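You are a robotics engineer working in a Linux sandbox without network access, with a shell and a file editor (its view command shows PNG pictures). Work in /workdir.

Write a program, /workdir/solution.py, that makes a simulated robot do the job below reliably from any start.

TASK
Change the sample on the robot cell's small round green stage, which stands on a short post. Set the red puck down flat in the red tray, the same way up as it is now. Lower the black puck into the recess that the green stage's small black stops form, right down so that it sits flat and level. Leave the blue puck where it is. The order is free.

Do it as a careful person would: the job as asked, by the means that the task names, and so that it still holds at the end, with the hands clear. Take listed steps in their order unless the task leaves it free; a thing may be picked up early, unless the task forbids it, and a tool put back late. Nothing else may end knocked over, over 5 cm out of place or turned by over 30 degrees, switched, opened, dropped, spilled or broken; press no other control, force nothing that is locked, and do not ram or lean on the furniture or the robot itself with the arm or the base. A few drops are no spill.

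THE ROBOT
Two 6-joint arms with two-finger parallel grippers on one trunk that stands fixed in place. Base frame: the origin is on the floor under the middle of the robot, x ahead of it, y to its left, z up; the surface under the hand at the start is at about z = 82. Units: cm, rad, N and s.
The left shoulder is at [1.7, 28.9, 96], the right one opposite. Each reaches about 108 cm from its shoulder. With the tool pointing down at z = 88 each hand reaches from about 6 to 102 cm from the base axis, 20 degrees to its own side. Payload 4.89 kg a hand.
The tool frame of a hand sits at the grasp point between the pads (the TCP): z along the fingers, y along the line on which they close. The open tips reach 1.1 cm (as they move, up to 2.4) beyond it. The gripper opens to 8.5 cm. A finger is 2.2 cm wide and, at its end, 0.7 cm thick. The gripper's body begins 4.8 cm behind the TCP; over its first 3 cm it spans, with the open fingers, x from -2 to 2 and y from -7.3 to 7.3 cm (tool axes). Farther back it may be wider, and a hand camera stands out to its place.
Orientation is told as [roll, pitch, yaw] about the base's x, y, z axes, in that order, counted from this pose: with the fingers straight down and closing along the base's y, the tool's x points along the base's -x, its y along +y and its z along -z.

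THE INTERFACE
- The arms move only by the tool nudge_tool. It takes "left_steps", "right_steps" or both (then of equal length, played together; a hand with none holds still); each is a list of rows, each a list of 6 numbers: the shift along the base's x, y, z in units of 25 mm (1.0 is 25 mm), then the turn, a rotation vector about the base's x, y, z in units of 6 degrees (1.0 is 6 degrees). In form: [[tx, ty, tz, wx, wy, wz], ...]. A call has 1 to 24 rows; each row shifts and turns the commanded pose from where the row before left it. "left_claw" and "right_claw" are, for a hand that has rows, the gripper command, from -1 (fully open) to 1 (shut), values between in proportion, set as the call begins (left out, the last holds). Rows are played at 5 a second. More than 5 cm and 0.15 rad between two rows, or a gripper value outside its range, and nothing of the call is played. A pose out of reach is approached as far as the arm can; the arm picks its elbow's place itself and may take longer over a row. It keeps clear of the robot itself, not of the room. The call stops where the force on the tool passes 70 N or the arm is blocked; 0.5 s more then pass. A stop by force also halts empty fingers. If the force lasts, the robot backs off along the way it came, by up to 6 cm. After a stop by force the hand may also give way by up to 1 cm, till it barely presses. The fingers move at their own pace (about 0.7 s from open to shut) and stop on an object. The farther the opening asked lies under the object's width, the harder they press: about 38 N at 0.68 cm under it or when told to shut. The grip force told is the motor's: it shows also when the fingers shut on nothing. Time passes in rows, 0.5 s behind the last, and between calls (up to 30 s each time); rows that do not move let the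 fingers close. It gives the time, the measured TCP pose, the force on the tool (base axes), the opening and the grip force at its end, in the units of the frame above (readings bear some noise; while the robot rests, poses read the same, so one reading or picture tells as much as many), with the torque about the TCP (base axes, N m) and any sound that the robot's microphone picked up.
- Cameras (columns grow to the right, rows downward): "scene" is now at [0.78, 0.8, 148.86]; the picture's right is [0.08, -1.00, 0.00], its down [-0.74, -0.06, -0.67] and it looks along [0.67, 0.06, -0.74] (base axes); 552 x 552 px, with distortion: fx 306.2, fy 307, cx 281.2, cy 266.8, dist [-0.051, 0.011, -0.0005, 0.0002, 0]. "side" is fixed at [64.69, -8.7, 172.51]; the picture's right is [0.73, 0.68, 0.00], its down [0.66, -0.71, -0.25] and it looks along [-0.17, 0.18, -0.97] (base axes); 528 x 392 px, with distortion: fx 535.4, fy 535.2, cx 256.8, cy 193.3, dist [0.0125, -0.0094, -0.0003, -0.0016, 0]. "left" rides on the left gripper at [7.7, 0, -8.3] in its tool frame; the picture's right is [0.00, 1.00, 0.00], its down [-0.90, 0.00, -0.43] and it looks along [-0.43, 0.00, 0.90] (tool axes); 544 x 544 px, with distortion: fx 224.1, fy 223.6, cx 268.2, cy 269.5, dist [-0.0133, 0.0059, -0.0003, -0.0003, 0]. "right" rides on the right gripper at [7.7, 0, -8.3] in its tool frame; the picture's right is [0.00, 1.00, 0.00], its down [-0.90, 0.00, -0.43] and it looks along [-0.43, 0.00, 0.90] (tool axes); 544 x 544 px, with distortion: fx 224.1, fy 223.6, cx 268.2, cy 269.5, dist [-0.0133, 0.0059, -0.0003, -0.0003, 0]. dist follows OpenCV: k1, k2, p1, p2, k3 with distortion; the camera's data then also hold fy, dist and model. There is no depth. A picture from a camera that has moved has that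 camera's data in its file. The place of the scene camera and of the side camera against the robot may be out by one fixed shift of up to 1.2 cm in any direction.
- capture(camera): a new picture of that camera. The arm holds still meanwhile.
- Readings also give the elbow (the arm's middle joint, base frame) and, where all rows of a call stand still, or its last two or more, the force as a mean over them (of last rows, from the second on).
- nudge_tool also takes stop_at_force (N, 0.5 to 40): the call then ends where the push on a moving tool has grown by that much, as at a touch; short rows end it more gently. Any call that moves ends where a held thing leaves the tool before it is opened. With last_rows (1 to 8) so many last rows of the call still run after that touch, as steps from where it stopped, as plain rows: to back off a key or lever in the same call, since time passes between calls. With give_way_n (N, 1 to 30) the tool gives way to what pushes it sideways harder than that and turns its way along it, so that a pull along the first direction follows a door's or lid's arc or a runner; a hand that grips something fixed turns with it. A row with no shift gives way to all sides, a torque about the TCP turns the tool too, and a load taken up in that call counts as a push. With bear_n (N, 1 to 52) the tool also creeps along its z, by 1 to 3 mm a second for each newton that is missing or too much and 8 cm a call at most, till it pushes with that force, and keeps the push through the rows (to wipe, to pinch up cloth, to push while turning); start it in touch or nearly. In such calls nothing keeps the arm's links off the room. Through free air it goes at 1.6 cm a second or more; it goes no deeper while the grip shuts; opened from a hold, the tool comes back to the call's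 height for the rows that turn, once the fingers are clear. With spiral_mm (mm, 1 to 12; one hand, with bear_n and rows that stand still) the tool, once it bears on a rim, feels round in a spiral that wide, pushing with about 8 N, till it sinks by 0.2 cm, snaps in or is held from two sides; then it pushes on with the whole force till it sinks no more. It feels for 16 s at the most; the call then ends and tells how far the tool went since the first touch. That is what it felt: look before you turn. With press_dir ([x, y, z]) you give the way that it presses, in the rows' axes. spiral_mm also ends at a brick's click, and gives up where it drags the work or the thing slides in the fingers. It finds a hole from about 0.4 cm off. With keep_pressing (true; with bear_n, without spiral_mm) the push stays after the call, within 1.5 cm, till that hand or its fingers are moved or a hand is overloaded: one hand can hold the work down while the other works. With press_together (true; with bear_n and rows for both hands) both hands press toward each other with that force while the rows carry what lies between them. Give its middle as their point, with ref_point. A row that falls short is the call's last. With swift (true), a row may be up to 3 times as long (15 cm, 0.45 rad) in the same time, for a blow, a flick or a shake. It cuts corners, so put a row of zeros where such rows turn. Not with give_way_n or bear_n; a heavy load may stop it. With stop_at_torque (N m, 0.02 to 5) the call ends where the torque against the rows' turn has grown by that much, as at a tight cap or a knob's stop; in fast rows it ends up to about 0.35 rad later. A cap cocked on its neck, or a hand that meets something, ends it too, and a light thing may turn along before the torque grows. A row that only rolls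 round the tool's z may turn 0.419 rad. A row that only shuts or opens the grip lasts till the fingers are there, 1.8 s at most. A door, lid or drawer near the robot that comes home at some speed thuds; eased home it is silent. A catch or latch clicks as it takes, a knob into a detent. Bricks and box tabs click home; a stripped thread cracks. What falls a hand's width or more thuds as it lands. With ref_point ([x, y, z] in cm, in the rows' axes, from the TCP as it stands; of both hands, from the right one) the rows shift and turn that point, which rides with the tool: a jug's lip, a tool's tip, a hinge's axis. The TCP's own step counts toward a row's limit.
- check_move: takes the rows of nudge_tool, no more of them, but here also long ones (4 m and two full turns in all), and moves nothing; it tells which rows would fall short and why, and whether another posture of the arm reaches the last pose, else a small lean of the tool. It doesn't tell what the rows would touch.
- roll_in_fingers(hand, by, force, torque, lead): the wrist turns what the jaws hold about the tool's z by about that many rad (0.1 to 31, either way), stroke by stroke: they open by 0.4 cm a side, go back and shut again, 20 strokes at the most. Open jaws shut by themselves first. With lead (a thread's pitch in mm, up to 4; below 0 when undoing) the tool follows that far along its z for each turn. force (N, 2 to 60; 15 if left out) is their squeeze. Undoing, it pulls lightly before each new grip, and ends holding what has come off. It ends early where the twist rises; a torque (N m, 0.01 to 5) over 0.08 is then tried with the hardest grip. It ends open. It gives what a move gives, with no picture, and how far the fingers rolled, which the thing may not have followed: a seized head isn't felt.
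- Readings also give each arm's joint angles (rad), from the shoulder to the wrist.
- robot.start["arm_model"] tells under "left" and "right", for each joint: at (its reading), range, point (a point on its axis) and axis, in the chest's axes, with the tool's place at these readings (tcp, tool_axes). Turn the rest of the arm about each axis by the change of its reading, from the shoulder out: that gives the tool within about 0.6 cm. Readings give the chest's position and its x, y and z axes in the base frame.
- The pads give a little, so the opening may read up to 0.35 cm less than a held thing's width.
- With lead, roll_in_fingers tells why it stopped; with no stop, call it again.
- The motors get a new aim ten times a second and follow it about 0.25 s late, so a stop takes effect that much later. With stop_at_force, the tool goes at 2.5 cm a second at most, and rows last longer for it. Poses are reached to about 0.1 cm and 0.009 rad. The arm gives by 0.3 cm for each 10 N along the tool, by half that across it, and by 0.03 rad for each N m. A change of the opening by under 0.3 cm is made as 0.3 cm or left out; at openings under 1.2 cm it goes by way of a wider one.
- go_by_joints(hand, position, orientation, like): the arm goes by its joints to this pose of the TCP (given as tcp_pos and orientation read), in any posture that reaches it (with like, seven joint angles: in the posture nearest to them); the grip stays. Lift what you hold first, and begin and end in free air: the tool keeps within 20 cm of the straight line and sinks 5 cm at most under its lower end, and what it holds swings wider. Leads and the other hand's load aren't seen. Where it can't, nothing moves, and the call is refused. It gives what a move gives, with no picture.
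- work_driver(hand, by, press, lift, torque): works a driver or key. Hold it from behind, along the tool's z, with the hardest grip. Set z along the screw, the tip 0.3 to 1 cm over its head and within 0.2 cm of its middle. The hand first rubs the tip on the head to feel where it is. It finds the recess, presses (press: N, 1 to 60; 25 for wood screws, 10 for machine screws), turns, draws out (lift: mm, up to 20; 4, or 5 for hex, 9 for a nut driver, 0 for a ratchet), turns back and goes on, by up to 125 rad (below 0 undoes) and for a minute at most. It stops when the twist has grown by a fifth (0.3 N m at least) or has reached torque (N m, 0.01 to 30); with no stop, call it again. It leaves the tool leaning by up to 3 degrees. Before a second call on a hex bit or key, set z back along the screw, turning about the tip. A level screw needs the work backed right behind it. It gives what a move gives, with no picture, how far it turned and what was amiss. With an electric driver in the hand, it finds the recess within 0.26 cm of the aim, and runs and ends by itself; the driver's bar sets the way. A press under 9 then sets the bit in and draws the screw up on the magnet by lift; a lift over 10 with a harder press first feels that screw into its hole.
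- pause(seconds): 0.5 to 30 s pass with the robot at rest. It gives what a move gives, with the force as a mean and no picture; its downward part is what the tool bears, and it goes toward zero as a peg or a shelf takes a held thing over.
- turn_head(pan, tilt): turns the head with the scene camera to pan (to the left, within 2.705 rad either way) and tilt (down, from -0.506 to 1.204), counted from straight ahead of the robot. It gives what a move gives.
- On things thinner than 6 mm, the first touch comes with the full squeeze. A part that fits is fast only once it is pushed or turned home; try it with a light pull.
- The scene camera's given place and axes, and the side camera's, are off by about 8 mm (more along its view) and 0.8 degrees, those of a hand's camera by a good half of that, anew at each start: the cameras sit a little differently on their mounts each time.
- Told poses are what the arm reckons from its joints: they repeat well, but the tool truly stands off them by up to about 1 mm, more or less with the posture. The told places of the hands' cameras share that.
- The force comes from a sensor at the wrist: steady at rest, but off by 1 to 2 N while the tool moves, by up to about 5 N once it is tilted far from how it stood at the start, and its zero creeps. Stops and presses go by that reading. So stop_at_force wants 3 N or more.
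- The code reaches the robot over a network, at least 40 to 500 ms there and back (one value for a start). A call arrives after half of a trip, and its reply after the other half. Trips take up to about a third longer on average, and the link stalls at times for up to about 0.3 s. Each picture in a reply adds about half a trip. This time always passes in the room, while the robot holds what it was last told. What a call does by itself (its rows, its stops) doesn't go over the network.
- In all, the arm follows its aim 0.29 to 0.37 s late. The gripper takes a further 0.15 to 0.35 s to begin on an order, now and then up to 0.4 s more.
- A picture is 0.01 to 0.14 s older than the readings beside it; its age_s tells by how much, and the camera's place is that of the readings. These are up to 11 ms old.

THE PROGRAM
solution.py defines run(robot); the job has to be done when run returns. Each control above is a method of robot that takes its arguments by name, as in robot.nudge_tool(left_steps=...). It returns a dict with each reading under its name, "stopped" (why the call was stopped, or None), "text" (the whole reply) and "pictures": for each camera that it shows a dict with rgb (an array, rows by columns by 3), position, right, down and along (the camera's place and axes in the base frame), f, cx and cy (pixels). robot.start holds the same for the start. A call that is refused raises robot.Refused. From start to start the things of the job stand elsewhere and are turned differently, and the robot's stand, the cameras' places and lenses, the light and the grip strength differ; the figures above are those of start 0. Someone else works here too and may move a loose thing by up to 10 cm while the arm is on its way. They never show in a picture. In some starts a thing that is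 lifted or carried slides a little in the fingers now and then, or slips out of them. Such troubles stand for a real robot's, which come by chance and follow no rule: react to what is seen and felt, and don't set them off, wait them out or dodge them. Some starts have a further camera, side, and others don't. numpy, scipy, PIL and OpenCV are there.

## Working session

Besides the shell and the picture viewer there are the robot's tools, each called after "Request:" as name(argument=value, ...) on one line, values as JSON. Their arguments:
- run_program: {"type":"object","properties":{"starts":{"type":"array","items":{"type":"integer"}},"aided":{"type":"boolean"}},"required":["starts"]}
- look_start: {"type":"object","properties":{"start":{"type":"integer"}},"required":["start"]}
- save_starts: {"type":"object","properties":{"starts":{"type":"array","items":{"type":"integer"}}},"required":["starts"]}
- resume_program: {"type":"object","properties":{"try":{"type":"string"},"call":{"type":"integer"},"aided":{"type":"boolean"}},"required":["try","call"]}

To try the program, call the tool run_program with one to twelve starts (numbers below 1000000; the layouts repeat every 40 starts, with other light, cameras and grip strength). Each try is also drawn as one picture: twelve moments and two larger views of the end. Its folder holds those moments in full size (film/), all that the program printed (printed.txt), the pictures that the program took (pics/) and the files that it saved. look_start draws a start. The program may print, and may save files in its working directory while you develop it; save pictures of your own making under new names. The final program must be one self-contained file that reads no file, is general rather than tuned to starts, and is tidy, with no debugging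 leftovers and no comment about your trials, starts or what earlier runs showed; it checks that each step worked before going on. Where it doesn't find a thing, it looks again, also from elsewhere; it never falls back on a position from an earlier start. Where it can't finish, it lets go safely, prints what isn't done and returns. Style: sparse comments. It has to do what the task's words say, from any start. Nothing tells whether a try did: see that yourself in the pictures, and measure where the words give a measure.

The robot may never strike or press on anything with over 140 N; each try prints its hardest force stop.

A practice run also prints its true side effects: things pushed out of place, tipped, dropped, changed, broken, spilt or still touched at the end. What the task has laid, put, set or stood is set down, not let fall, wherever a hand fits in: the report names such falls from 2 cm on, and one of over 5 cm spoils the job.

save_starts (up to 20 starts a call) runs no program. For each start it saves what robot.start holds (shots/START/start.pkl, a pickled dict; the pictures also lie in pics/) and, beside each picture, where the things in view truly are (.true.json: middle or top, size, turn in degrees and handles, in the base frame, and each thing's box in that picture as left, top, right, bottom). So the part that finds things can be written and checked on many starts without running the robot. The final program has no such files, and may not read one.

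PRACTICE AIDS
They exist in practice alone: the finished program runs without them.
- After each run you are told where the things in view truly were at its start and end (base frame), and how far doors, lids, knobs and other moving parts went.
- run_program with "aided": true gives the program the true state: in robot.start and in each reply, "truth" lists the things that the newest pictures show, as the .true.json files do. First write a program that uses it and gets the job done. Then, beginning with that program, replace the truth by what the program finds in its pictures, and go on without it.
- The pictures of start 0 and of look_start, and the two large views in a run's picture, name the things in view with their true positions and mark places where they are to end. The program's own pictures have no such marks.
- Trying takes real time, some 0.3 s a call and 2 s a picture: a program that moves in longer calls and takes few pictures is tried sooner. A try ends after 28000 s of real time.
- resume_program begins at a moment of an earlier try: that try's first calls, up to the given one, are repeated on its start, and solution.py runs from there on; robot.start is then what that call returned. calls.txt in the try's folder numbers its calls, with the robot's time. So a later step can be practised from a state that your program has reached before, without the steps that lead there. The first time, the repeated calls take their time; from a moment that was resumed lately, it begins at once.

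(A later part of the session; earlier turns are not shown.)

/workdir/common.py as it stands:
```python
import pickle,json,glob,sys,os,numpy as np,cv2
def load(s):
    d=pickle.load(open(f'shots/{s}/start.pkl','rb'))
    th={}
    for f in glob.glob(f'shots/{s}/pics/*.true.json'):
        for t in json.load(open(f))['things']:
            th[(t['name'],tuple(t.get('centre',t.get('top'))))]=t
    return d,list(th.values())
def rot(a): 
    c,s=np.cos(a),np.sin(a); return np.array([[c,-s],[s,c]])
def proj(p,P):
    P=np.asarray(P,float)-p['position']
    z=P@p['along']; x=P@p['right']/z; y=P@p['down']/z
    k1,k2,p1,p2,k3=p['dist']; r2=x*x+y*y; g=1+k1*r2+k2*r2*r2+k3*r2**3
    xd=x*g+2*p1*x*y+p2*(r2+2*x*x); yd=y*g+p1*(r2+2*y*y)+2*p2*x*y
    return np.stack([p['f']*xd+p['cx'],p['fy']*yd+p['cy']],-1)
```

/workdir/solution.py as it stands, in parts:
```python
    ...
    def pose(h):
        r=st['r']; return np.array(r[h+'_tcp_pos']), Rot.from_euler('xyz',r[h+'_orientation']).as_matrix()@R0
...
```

View /workdir/v/a.png

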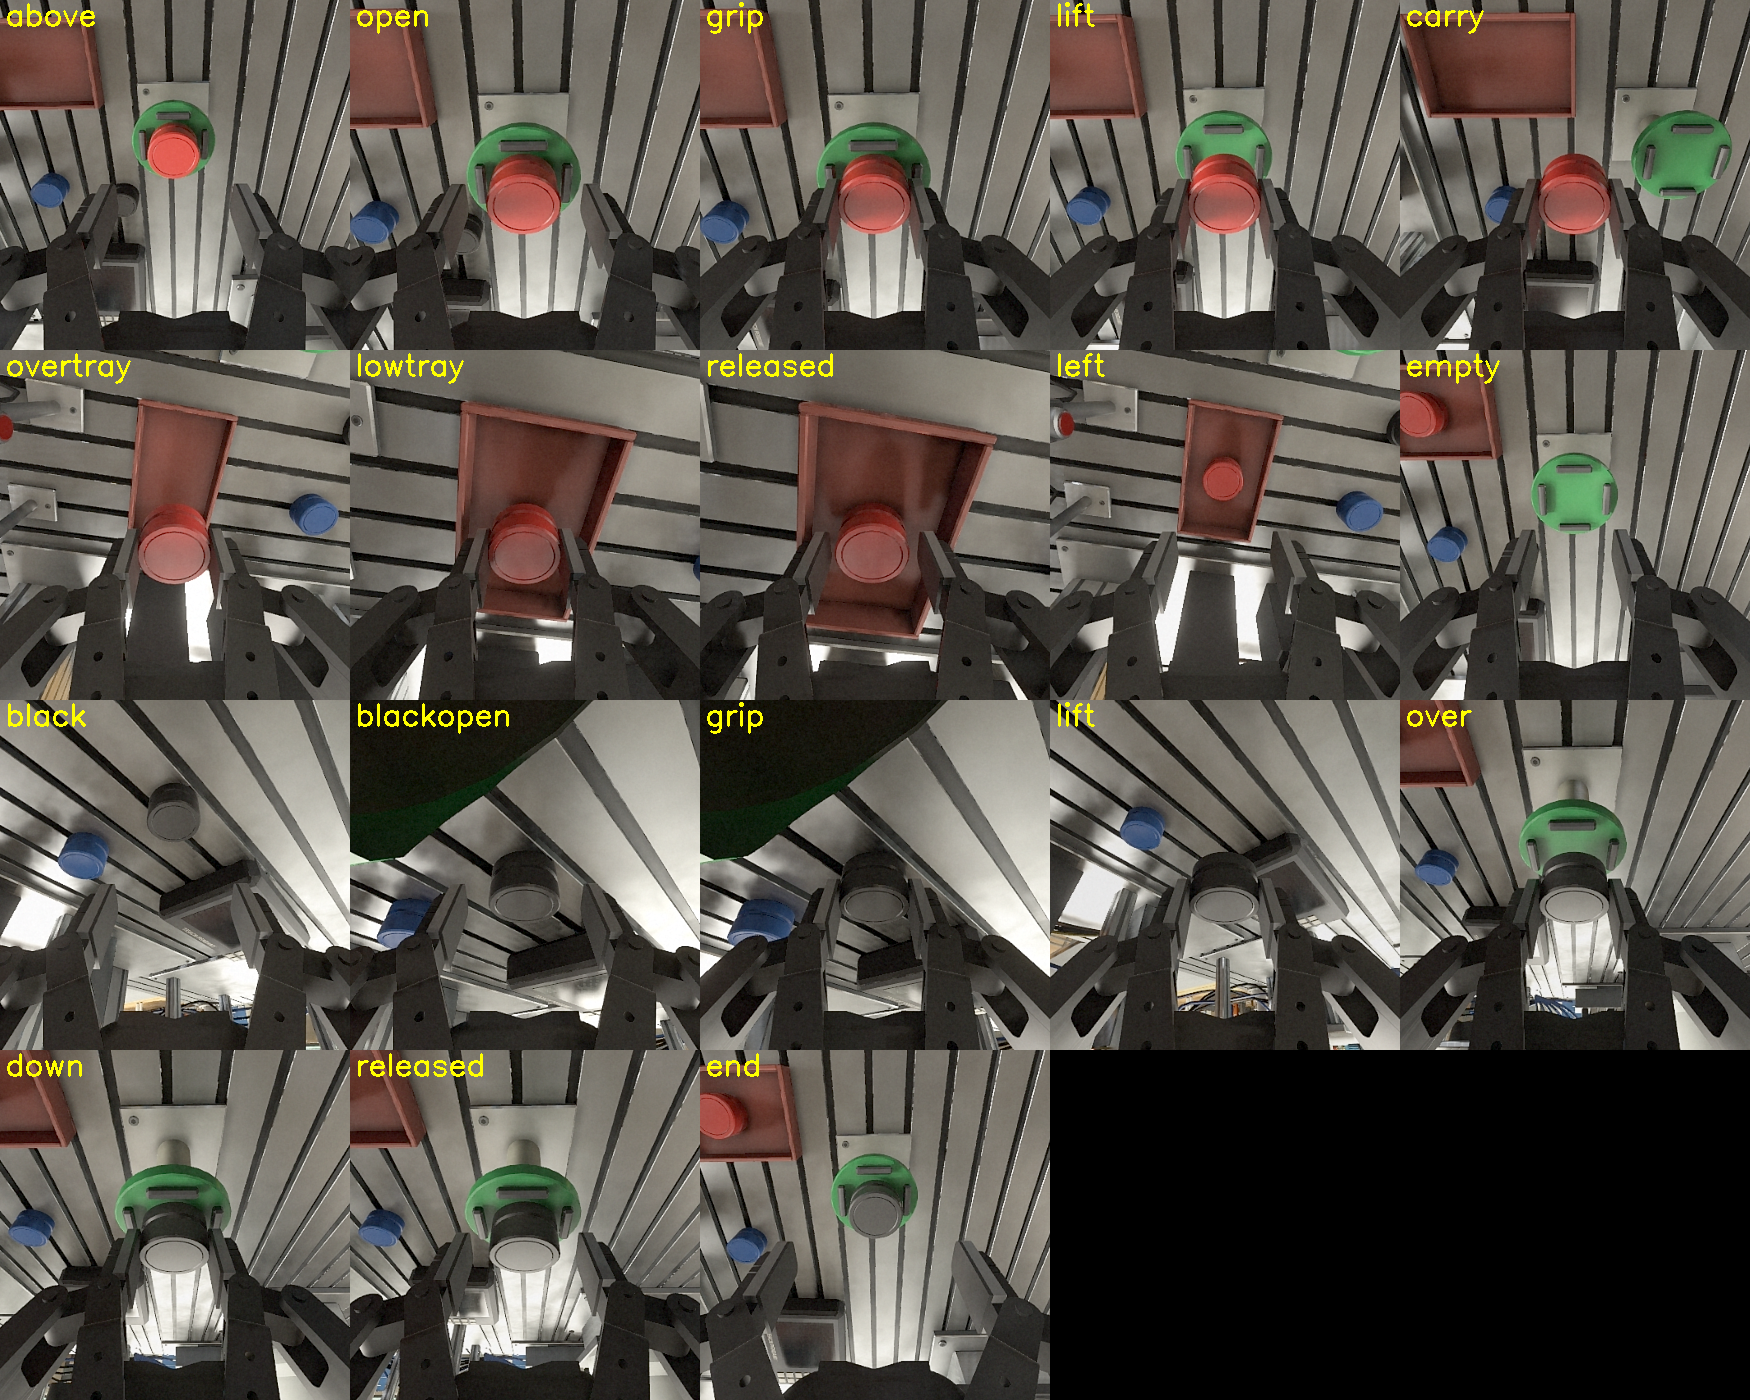

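```bash
mkdir -p /workdir/src; cd /workdir; cat > src/a_geom.py <<'E'
"""Change the sample on the green stage: red puck into the red tray, black puck into the recess.

Lengths are cm. A hand pose is (x, y, z, yaw, lean); lean tips the tool about the line on which
the fingers close. A solid is an upright prism (x, y, yaw, half x, half y, rounding, foot, top).
"""
import heapq

import cv2
import numpy as np
from scipy.spatial.transform import Rotation

HANDS = ("left", "right")
UP = np.array([0.0, 0.0, 1.0])
TOOL_DOWN = np.diag([-1.0, 1.0, -1.0])

TABLE_Z = 82.0
PUCK_R, PUCK_H, PUCK_RING = 2.0, 2.5, 1.62
STAGE_RISE, STAGE_R, STAGE_THICK, STOP_H, RECESS_PLAY = 8.0, 3.6, 1.0, 0.6, 0.3
TRAY_HALF, TRAY_H, TRAY_WALL, TRAY_FLOOR = np.array([7.0, 4.25]), 2.5, 0.5, 0.4
SLOT_PITCH = 4.0
LOOSE_H = 3.4

# The cell's fittings as boxes (x0, x1, y0, y1, foot, top), measured from the foot of the stage;
# x runs along the table's slots, away from the control panel.
FITTINGS = np.array([
    [-26.3, 40.3, -50.0, -25.8, 0.0, 0.9],      # conveyor: base plate
    [-8.4, -2.0, -41.0, -28.4, 0.0, 16.2],      # supports and motor
    [2.5, 9.5, -41.0, -28.6, 0.0, 11.0],
    [1.8, 10.4, -41.0, -27.3, 9.8, 18.7],
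    [14.4, 17.1, -31.0, -27.9, 0.0, 20.0],
    [19.2, 24.8, -41.0, -29.0, 0.0, 18.3],
    [-15.5, 34.0, -43.0, -31.5, 18.5, 23.2],    # belt
    [-14.5, 4.5, -38.5, -33.6, 22.0, 27.4],     # pusher and its hoses
    [-3.0, 12.0, -50.0, -36.0, 0.0, 28.5],
    [-23.5, -14.2, -46.5, -32.4, 0.0, 29.0],    # columns
    [31.0, 40.0, -47.0, -32.4, 0.0, 24.0],
    [-21.5, -15.0, -12.0, -8.4, 0.0, 12.3],     # sensors
    [-25.0, -18.2, -22.7, -19.0, 0.0, 13.4],
    [-28.0, -21.5, -1.7, 2.0, 0.0, 13.4],
    [-20.7, -14.4, 8.8, 12.7, 0.0, 11.3],
    [-31.0, -22.0, 19.0, 50.0, 0.0, 17.0],
    [-22.0, 8.0, 33.0, 62.0, 0.0, 23.0],        # second stage and funnel
    [8.0, 36.0, 40.0, 64.0, 0.0, 34.0],         # cabinet
    [28.0, 52.0, 9.0, 34.0, 0.0, 75.0],         # the cell's robot
    [4.0, 30.0, 14.0, 29.0, 59.0, 85.0],
    [7.0, 15.0, 18.0, 25.2, 42.0, 60.0],
    [20.4, 40.5, -18.5, -4.2, 0.0, 3.5],        # teach pendant
    [-4.1, 4.1, -4.1, 4.1, 0.0, 0.7],           # foot of the stage
])
WORK_AREA = (-16.0, 27.0, -26.0, 8.0)
TABLE_AREA = (-31.0, 45.0, -31.0, 32.0)

UPPER_ARM, FOREARM, UPPER_OFFSET, WRIST_OFFSET, WRIST_LINK, HAND_LENGTH = 42.5, 39.2, 13.8, 13.3, 10.0, 24.2
MAX_STRETCH, MAX_TWIST = 80.6, 2.75
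CAMERA_AT = np.array([7.7, 0.0, -8.3])
CAMERA_AXES = np.array([[0.0, -0.903, -0.43], [1.0, 0.0, 0.0], [0.0, -0.43, 0.903]])
FULL_OPEN, GRIP_DEPTH = 8.5, 1.5


class Trouble(Exception):
    """A step did not work out; the job goes on from a fresh look."""


def unit(v):
    return v / (np.linalg.norm(v, axis=-1, keepdims=True) + 1e-9)


def wrap(angle):
    return (angle + np.pi) % (2 * np.pi) - np.pi


def heading(angle):
    return np.stack([np.cos(angle), np.sin(angle), np.zeros_like(angle)], -1)


def turn_z(angle):
    return Rotation.from_rotvec([0.0, 0.0, angle]).as_matrix()


def grid(*axes):
    return np.stack(np.meshgrid(*axes, indexing="ij"), -1).reshape(-1, len(axes))


def raised(poses, by):
    return poses + np.array([0.0, 0.0, by, 0.0, 0.0])


def tool_axes(poses):
    ahead, side = heading(poses[..., 3]), heading(poses[..., 3] + np.pi / 2)
    along = ahead * np.sin(poses[..., 4:]) - UP * np.cos(poses[..., 4:])
    return np.stack([np.cross(side, along), side, along], -1)


def gap(points, solids):
    """Signed distance from each point to the nearest solid."""
    x, y, z = (np.asarray(points[..., k], np.float32) for k in range(3))
    least = np.full(x.shape, 99.0, np.float32)
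    for cx, cy, yaw, hx, hy, rounding, foot, top in np.asarray(solids, np.float32):
        c, s = np.cos(yaw), np.sin(yaw)
        u, v = abs((x - cx) * c + (y - cy) * s) - hx, abs((y - cy) * c - (x - cx) * s) - hy
        flat = np.hypot(np.maximum(u, 0), np.maximum(v, 0)) + np.minimum(np.maximum(u, v), 0) - rounding
        tall = np.maximum(foot - z, z - top)
        outside = np.hypot(np.maximum(flat, 0), np.maximum(tall, 0))
        least = np.minimum(least, outside + np.minimum(np.maximum(flat, tall), 0))
    return least


def in_sight(eye, points, solids):
    steps = np.linspace(0.03, 0.9, 30)[:, None]
    rays = points[..., None, :] + (eye - points)[..., None, :] * steps
    return gap(rays, solids).min(-1) > 0.1


def slab(top):
    return [0, 0, 0, 300, 300, 0, 0, top]


def tip_reach(width):
    return np.sqrt(5.715 ** 2 - (width / 2 - 0.51) ** 2) - 3.28


def finger_balls(width):
    """The fingers' ends as balls (x, y, z, radius) in the tool frame."""
    tip, pad = tip_reach(width), width / 2
    balls = [(x, pad + 0.35, tip - back, 0.4) for x in (-0.8, 0, 0.8) for back in (0.35, 1.1)]
    balls += [(x, pad + 0.55, tip - back, 0.68) for x in (-0.55, 0.55) for back in (2.0, 3.1)]
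    return np.array(balls + [(x, -y, z, r) for x, y, z, r in balls])


def gripper_balls(width):
    """The rest of the hand, with its camera, as balls in the tool frame."""
    tip, pad = tip_reach(width), width / 2
    balls = [(x, pad + 1.0, tip - 4.8, 1.2) for x in (-0.7, 0.7)]
    for t in (0.0, 0.33, 0.67, 1.0):
        balls.append((0, (pad + 1.8) * (1 - t) + 5.9 * t, (tip - 5.4) * (1 - t) - 8.2 * t, 1.55))
    balls += [(0, 2.3, -6.8, 2.1), (-4.5, 0.7, -9.7, 1.5), (-4.5, 0.7, -12.0, 1.5)]
    balls += [(x, -y, z, r) for x, y, z, r in balls]
    balls += [(0, 0, -6.8, 2.1), (8.15, 0, -9.4, 2.1), (5.4, 0, -11.2, 1.1), (0, 0, -10.5, 3.8), (0, 0, -13.5, 4.0)]
    return np.array(balls + [(0, 0, -back, 4.3) for back in (16.5, 19.5, 22.5, 26.0)])


def rim_basis(axis):
    first = unit(np.cross(axis, [0.0, 1.0, 0.0] if abs(axis[1]) < 0.8 else UP))
    return first, np.cross(axis, first)


def ring(axis, count):
    first, second = rim_basis(axis)
    angles = np.linspace(0, 2 * np.pi, count, endpoint=False)[:, None]
    return first * np.cos(angles) + second * np.sin(angles)


class Puck:
    """A puck's middle and the direction of its top face."""

    def __init__(self, centre, axis=UP):
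        self.centre, self.axis = np.array(centre, float), unit(np.array(axis, float))

    @property
    def tilt(self):
        return np.arccos(min(abs(self.axis[2]), 1.0))

    @property
    def lying(self):
        return self.tilt > np.pi / 4

    @property
    def half_height(self):
        return PUCK_H / 2 * np.cos(self.tilt) + PUCK_R * np.sin(self.tilt)

    def solid(self):
        x, y, z = self.centre
        shape = (np.arctan2(self.axis[1], self.axis[0]), PUCK_H / 2, PUCK_R, 0) if self.lying else (0, 0, 0, PUCK_R)
        return [x, y, *shape, z - self.half_height, z + self.half_height]

    def balls(self):
        rims = [self.centre + ring(self.axis, 8) * (PUCK_R - 0.2) + self.axis * end for end in (-1.05, 1.05)]
        return np.c_[np.concatenate(rims), np.full(16, 0.3)]

    def seen_from(self, origin, axes):
        return Puck((self.centre - origin) @ axes, self.axis @ axes)


class Tray:
    def __init__(self, foot, yaw):
        self.foot, self.yaw = np.array(foot, float), yaw

    def solid(self):
        return [*self.foot[:2], self.yaw, *TRAY_HALF, 0, self.foot[2], self.foot[2] + TRAY_H]

    def walls(self):
        walls = []
        for k in (0, 1):
            half = np.where(np.arange(2) == k, TRAY_WALL / 2, TRAY_HALF)
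            for sign in (-1, 1):
                middle = self.foot + turn_z(self.yaw)[:, k] * sign * (TRAY_HALF[k] - TRAY_WALL / 2)
                walls.append([*middle[:2], self.yaw, *half, 0, self.foot[2], self.foot[2] + TRAY_H])
        return walls

    def inside(self, point):
        """How far a point lies within the walls."""
        return (TRAY_HALF - TRAY_WALL - abs((point - self.foot) @ turn_z(self.yaw))[:2]).min()


class Cell:
    """The foot of the stage and the direction of the table's slots."""

    def __init__(self, foot, yaw):
        self.foot, self.yaw = np.array(foot, float), yaw

    @property
    def seat(self):
        return self.foot + UP * STAGE_RISE

    def points(self, area, step, height=0.0):
        local = grid(np.arange(area[0], area[1], step), np.arange(area[2], area[3], step), [height])
        return self.foot + local @ turn_z(self.yaw).T

    def fittings(self):
        middle = np.c_[FITTINGS[:, :2].mean(1), FITTINGS[:, 2:4].mean(1)] @ turn_z(self.yaw)[:2, :2].T
        half = (FITTINGS[:, [1, 3]] - FITTINGS[:, [0, 2]]) / 2
        ones = np.ones(len(FITTINGS))
        return np.c_[middle + self.foot[:2], ones * self.yaw, half, ones * 0, FITTINGS[:, 4:] + self.foot[2]].tolist()

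    def stage(self):
        x, y, z = self.seat
        return [[x, y, 0, 0, 0, 1.4, self.foot[2], z], [x, y, 0, 0, 0, STAGE_R, z - STAGE_THICK, z + STOP_H]]


class Arm:
    """Reach and clearance of one arm, for many poses at a time."""

    def __init__(self, hand, start):
        model = start["arm_model"][hand]
        self.base = np.array(start["chest position"]) + np.array(model["point"][0]) @ np.array(start["chest axes"])
        self.inward = -np.sign(self.base[1])

    def bearing(self, point):
        way = point[..., :2] - self.base[:2]
        offset = np.arcsin(np.minimum(WRIST_OFFSET / np.linalg.norm(way, axis=-1), 1))
        return np.arctan2(way[..., 1], way[..., 0]) - self.inward * offset

    def unwind(self, poses):
        poses = np.array(poses, float)
        bearing = self.bearing(poses)
        poses[..., 3] = bearing + wrap(poses[..., 3] - bearing)
        return poses

    def joints(self, poses):
        along = tool_axes(poses)[..., 2]
        wrist = poses[..., :3] - HAND_LENGTH * along
        bearing = self.bearing(wrist)
        left = heading(bearing + np.pi / 2)
        bend = wrist - WRIST_LINK * unit(np.cross(along, left))
        return wrist, bend, bend - self.inward * WRIST_OFFSET * left, bearing

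    def spare_reach(self, poses):
        """Stretch left over; below zero where the arm cannot take the pose."""
        _, _, end, bearing = self.joints(poses)
        stretch = np.linalg.norm(end - self.base, axis=-1)
        fine = (abs(poses[..., 3] - bearing) < MAX_TWIST) & (stretch > 25)
        return np.where(fine, MAX_STRETCH - stretch, -9.0)

    def link_balls(self, poses):
        wrist, bend, end, bearing = self.joints(poses)
        left = heading(bearing + np.pi / 2)
        way = unit(end - self.base)
        stretch = np.minimum(np.linalg.norm(end - self.base, axis=-1, keepdims=True), UPPER_ARM + FOREARM)
        near = (UPPER_ARM ** 2 - FOREARM ** 2 + stretch ** 2) / (2 * stretch)
        elbow = self.base + way * near + np.cross(way, left) * np.sqrt(np.maximum(UPPER_ARM ** 2 - near ** 2, 0))
        offset = self.inward * UPPER_OFFSET * left
        links = [(wrist, bend, np.linspace(0, 1.1, 4), 4.3), (bend, end, np.linspace(0.2, 1.2, 5), 4.4),
                 (end, elbow, np.linspace(0.08, 0.92, 10), 4.4), (elbow, elbow + offset, np.linspace(0, 1.1, 4), 6.0),
                 (elbow + offset, self.base + offset, np.linspace(0.1, 0.6, 5), 5.5)]
        centres = [a[:, None] + (b - a)[:, None] * t[:, None] for a, b, t, _ in links]
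        return np.concatenate(centres, 1), np.concatenate([np.full(len(t), r) for _, _, t, r in links])

    def clearance(self, poses, width, solids, held=None, tip_solids=None):
        """Least gap to the solids; the fingertips and their load may be given solids of their own."""
        axes = tool_axes(poses)

        def least(balls, against):
            centres = poses[:, None, :3] + balls[:, :3] @ axes.transpose(0, 2, 1)
            return (gap(centres, against) - balls[:, 3]).min(1)

        tips = finger_balls(width) if held is None else np.r_[finger_balls(width), held.balls()]
        centres, radii = self.link_balls(poses)
        gaps = [least(tips, solids if tip_solids is None else tip_solids), least(gripper_balls(width), solids),
                (gap(centres, solids) - radii - 0.5).min(1)]
        return np.where(self.spare_reach(poses) < 0, -9.0, np.min(gaps, 0))


def pose_distance(a, b):
    return np.linalg.norm((a - b) * [1, 1, 1, 9, 20], axis=-1)


def line(start, goal, step):
    count = int(pose_distance(start, goal) / step) + 2
    return np.linspace(start, goal, count)


def find_path(start, goal, clearance, rng):
    """Shortest chain of straight moves that keeps a margin, or None."""
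    ends = np.array([start, goal])
    near = [raised(ends, by) for by in (2.5, 5, 9, 14, 20)]
    near += [ends - np.c_[tool_axes(ends)[..., 2] * by, np.zeros((2, 2))] for by in (5, 10, 16)]
    between = start + rng.uniform(-0.1, 1.1, (300, 5)) * (goal - start)
    between += rng.normal(0, 1, (300, 5)) * [7, 7, 5, 0.4, 0.15] + [-3, 0, 6, 0, 0.05]
    pool = np.concatenate(near + [between])
    pool_gaps, end_gaps = clearance(pool), clearance(ends)
    for margin in (1.8, 1.0, 0.4):
        nodes = np.r_[ends, pool[pool_gaps > margin][:60]]
        to_goal = pose_distance(nodes, goal)
        queue, done, budget = [(0.0, 0.0, [0])], set(), 350
        while queue and budget:
            _, cost, chain = heapq.heappop(queue)
            if chain[-1] in done:
                continue
            if len(chain) > 1:
                budget -= 1
                poses = line(nodes[chain[-2]], nodes[chain[-1]], 1.0)
                # The margin tapers off toward an end that is itself in close quarters.
                ramps = end_gaps - 0.15 + 0.25 * np.maximum(pose_distance(poses[:, None], ends) - 2, 0)
                if (clearance(poses) < np.minimum(margin, ramps.min(1))).any():
                    continue
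            if chain[-1] == 1:
                return nodes[chain[1:]]
            done.add(chain[-1])
            for k, step in enumerate(pose_distance(nodes, nodes[chain[-1]]) + 3):
                if k not in done:
                    heapq.heappush(queue, (cost + step + 1.3 * to_goal[k], cost + step, chain + [k]))
    return None


def grip_pose(puck, yaw, lean):
    """Poses that take a puck by its round side, as deep as the stops of the recess allow."""
    yaw, lean = np.broadcast_arrays(yaw, lean)
    height = STOP_H + 0.3 + (tip_reach(2 * PUCK_R) - GRIP_DEPTH) * np.cos(lean) + 1.1 * abs(np.sin(lean))
    poses = np.c_[np.tile(puck.centre, (yaw.size, 1)), yaw.ravel(), lean.ravel()]
    if not puck.lying:
        poses[:, 2] += height.ravel() - PUCK_H / 2
    poses[:, :3] -= GRIP_DEPTH * tool_axes(poses)[..., 2]
    return poses
E
cat > tplan.py <<'E'
from common import load
import sys,time
exec(open('src/a_geom.py').read())
import json
for s in range(40):
    d,th=load(s)
    n=[t for t in th if 'nest' in t['name']][0]; cell=Cell(n['top'][:2]+[82],np.radians(n['yaw']))
    tr=[t for t in th if 'tray' in t['name']][0]; tray=Tray(tr.get('top',tr.get('centre'))[:2]+[82],np.radians(tr['yaw']))
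    bl=cell.foot+turn_z(cell.yaw)@[9.7,-16.4,1.25]; blue=Puck(bl)
    black=[Puck(t['centre'][:2]+[83.25]) for t in th if 'workp' in t['name'] and t['centre'][2]<88 and np.linalg.norm(t['centre']-bl)>1][0]
    red=Puck(cell.seat+UP*1.25); inT=Puck(tray.foot+UP*1.65)
    base=cell.fittings()+tray.walls()+[blue.solid()]
    out=f'{s:2d} '
    G=grid(np.radians(np.arange(-180,180,10)),np.radians(np.arange(-30,45,5)))
    for h in HANDS:
        arm=Arm(h,d)
        q=np.r_[d[h+'_tcp_pos'],0,0][None]
        c,r=arm.link_balls(q)
        if s<2: print(c[0,19],d[h+'_elbow'])
        def ev(p,w,stage_tips):
            P=arm.unwind(grip_pose(p,G[:,0],G[:,1])); so=base+cell.stage()+[slab(82)]
            ts=base+(cell.stage() if stage_tips else [])
            return np.min([arm.clearance(raised(P,z),w,so,tip_solids=ts) for z in (0,2.5,5)],0).reshape(36,-1)
        a,b,c=ev(red,6,False),ev(inT,5.2,True),ev(black,5.6,True)
        for nm,x in (('red',b),('blk',c)):
            m=np.minimum(np.minimum(a.max(0),x.max(0)),1.5)-0.01*abs(np.arange(-30,45,5)); k=m.argmax()
            out+=f'| {h[0]} {nm} lean {k*5-30:3d} {a[:,k].max():4.1f} {x[:,k].max():4.1f} '
        out+=f' start {arm.clearance(q,8.5,base)[0]:4.1f}'
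    print(out)
E
time python3 tplan.py
```

```text
[  3.00898717  42.99354957 138.38180721] [2.69, 42.3, 138.41]
[  8.03682968 -41.55809725 138.44813296] [7.89, -40.9, 138.39]
 0 | l red lean   0  4.3  2.3 | l blk lean -15  4.3  1.5  start 21.1| r red lean -30  3.9  1.0 | r blk lean  -5  4.3  1.3  start  2.9
[  5.83436979  42.09505834 138.50951367] [5.51, 41.4, 138.5]
[ 1.14990192e-01 -4.21446617e+01  1.38100625e+02] [-0.0, -41.47, 138.11]
 1 | l red lean   0  4.3  2.5 | l blk lean -10  4.3  4.1  start 19.4| r red lean -30  3.9  1.1 | r blk lean -10  4.3  2.2  start  4.2
 2 | l red lean   0  4.3  2.4 | l blk lean  25  4.1  1.5  start 20.6| r red lean -20  4.2  0.4 | r blk lean -20  4.2 -5.2  start 15.7
 3 | l red lean   0  4.3  2.3 | l blk lean  40  3.6  1.4  start 10.7| r red lean -20  4.2  0.8 | r blk lean  40  3.6 -1.1  start  5.2
 4 | l red lean   0  4.3  2.3 | l blk lean -10  4.3  4.2  start  8.4| r red lean -25  4.1  1.1 | r blk lean -15  4.3  2.4  start  6.8
 5 | l red lean   0  4.3  2.3 | l blk lean  -5  4.3  3.9  start 13.7| r red lean -25  4.1  1.0 | r blk lean -20  4.2  1.5  start  7.5
 6 | l red lean   0  4.3  2.3 | l blk lean  -5  4.3  1.0  start 16.9| r red lean -25  4.1  1.1 | r blk lean  -5  4.3  1.2  start 10.2
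 7 | l red lean   0  4.3  2.4 | l blk lean  40  3.6  1.5  start 14.9| r red lean -30  3.9  1.0 | r blk lean -30  3.9 -1.0  start  4.8
 8 | l red lean  -5  4.3  2.3 | l blk lean  -5  4.3  3.4  start 20.8| r red lean -20  0.5  0.1 | r blk lean -15  0.8 -2.4  start  8.4
 9 | l red lean  -5  4.3  2.3 | l blk lean  10  4.3  1.3  start 10.5| r red lean -25  4.1  1.1 | r blk lean  -5  4.3  1.4  start  1.0
10 | l red lean   0  4.3  2.3 | l blk lean   0  4.3  3.1  start 10.5| r red lean -25  4.1  1.0 | r blk lean -10  4.3  1.5  start  4.6
11 | l red lean  -5  4.3  2.3 | l blk lean -10  4.3  1.3  start 11.6| r red lean -20  4.2  1.1 | r blk lean   0  4.3  2.2  start 12.0
12 | l red lean  -5  4.3  2.3 | l blk lean -25  4.1  1.9  start 18.8| r red lean -20  4.2  1.1 | r blk lean   0  4.3  1.8  start  8.5
13 | l red lean   0  4.3  2.4 | l blk lean  30  3.9  1.5  start 16.8| r red lean -20  4.2  0.4 | r blk lean -15  4.3 -6.1  start  6.5
14 | l red lean   0  4.3  2.4 | l blk lean  40  3.6  1.8  start 10.4| r red lean -30  3.9  1.1 | r blk lean -25  4.1 -1.1  start  0.6
15 | l red lean   0  4.3  2.3 | l blk lean -15  4.3  4.2  start  8.3| r red lean -20  4.2  0.9 | r blk lean -20  4.2  2.6  start 11.4
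16 | l red lean   0  4.3  2.3 | l blk lean   0  4.3  4.4  start 16.1| r red lean -20  4.2  0.8 | r blk lean -20  4.2  1.1  start  1.8
17 | l red lean   0  4.3  2.3 | l blk lean  -5  4.3  2.4  start 18.6| r red lean -25  4.1  1.1 | r blk lean   0  4.3  2.0  start  6.9
18 | l red lean   0  4.3  2.4 | l blk lean -15  4.3  2.3  start 12.7| r red lean -20  4.2  1.0 | r blk lean  -5  4.3  2.1  start  8.3
19 | l red lean   0  4.3  2.3 | l blk lean  30  3.9  1.2  start 13.5| r red lean -25  4.1  1.1 | r blk lean  35  3.8  1.0  start  2.9
20 | l red lean   0  4.3  2.3 | l blk lean   0  4.3  2.5  start  5.9| r red lean -30  3.9  1.0 | r blk lean -20  4.2  1.6  start  3.8
21 | l red lean   0  4.3  2.5 | l blk lean   0  4.3  3.2  start 12.8| r red lean -30  3.9  1.1 | r blk lean   0  4.3  2.3  start  8.5
22 | l red lean   0  4.3  2.3 | l blk lean   0  4.3  4.6  start 12.7| r red lean -20  4.2  0.8 | r blk lean -10  4.3 -1.5  start  6.4
23 | l red lean   0  4.3  2.5 | l blk lean  -5  4.3  3.9  start 11.7| r red lean -30  3.9  1.1 | r blk lean  -5  4.3  2.9  start  2.0
24 | l red lean   0  4.3  2.5 | l blk lean   0  4.3  4.5  start 13.2| r red lean -25  4.1  0.9 | r blk lean -10  4.3  1.8  start  0.6
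25 | l red lean   0  4.3  2.5 | l blk lean   0  4.3  2.8  start 12.9| r red lean -25  4.1  0.9 | r blk lean -10  4.3  1.8  start  7.8
26 | l red lean   0  4.3  2.3 | l blk lean -15  4.3  3.2  start 16.9| r red lean -25  4.1  1.1 | r blk lean   0  4.3  1.8  start  6.3
27 | l red lean   0  4.3  2.5 | l blk lean   0  4.3  2.1  start 12.8| r red lean -20  4.2  0.8 | r blk lean -15  4.3  1.1  start  5.3
28 | l red lean   0  4.3  2.4 | l blk lean  35  3.8  1.7  start 14.0| r red lean -25  4.1  1.0 | r blk lean  40  3.6 -1.9  start  9.8
29 | l red lean   0  4.3  2.3 | l blk lean -20  4.2  3.0  start 19.1| r red lean -25  4.1  1.1 | r blk lean   0  4.3  1.5  start  7.3
30 | l red lean   0  4.3  2.2 | l blk lean  20  4.2  1.5  start 12.3| r red lean -25  2.6  0.2 | r blk lean -25  2.6 -3.0  start  9.9
31 | l red lean   0  4.3  2.5 | l blk lean  35  3.8  1.3  start 13.5| r red lean -25  4.1  0.4 | r blk lean -15  3.6 -6.0  start  4.6
32 | l red lean   0  4.3  2.5 | l blk lean   0  4.3  1.1  start 18.6| r red lean -30  3.9  1.1 | r blk lean  -5  4.3  1.2  start  8.5
33 | l red lean   0  4.3  2.3 | l blk lean  15  4.3  1.9  start 12.5| r red lean -30  3.9  1.0 | r blk lean -30  3.9 -0.8  start  0.9
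34 | l red lean   0  4.3  2.5 | l blk lean   0  4.3  4.0  start 11.4| r red lean -25  4.1  0.9 | r blk lean   0  4.3  1.5  start  2.2
35 | l red lean   0  4.3  2.3 | l blk lean  20  4.2  1.6  start 14.2| r red lean -20  4.2  0.9 | r blk lean -30  3.9 -1.1  start  3.0
36 | l red lean   0  4.2  2.5 | l blk lean -20  4.2  2.2  start  9.0| r red lean -30  3.9  1.1 | r blk lean   0  4.3  2.2  start  5.4
37 | l red lean   0  4.2  2.4 | l blk lean  -5  4.3  3.4  start 20.6| r red lean -20  4.2  1.0 | r blk lean  -5  4.3  3.1  start  6.6
38 | l red lean   0  4.3  2.3 | l blk lean  30  3.9  1.5  start  8.7| r red lean -20  4.2  0.4 | r blk lean  40  3.6 -2.4  start 14.3
39 | l red lean   0  4.3  2.3 | l blk lean  35  3.8  1.3  start 20.4| r red lean -25  4.1  1.0 | r blk lean  40  3.6 -1.9  start  0.3
real	0m11.303s
user	0m11.183s
sys	0m0.192s
```

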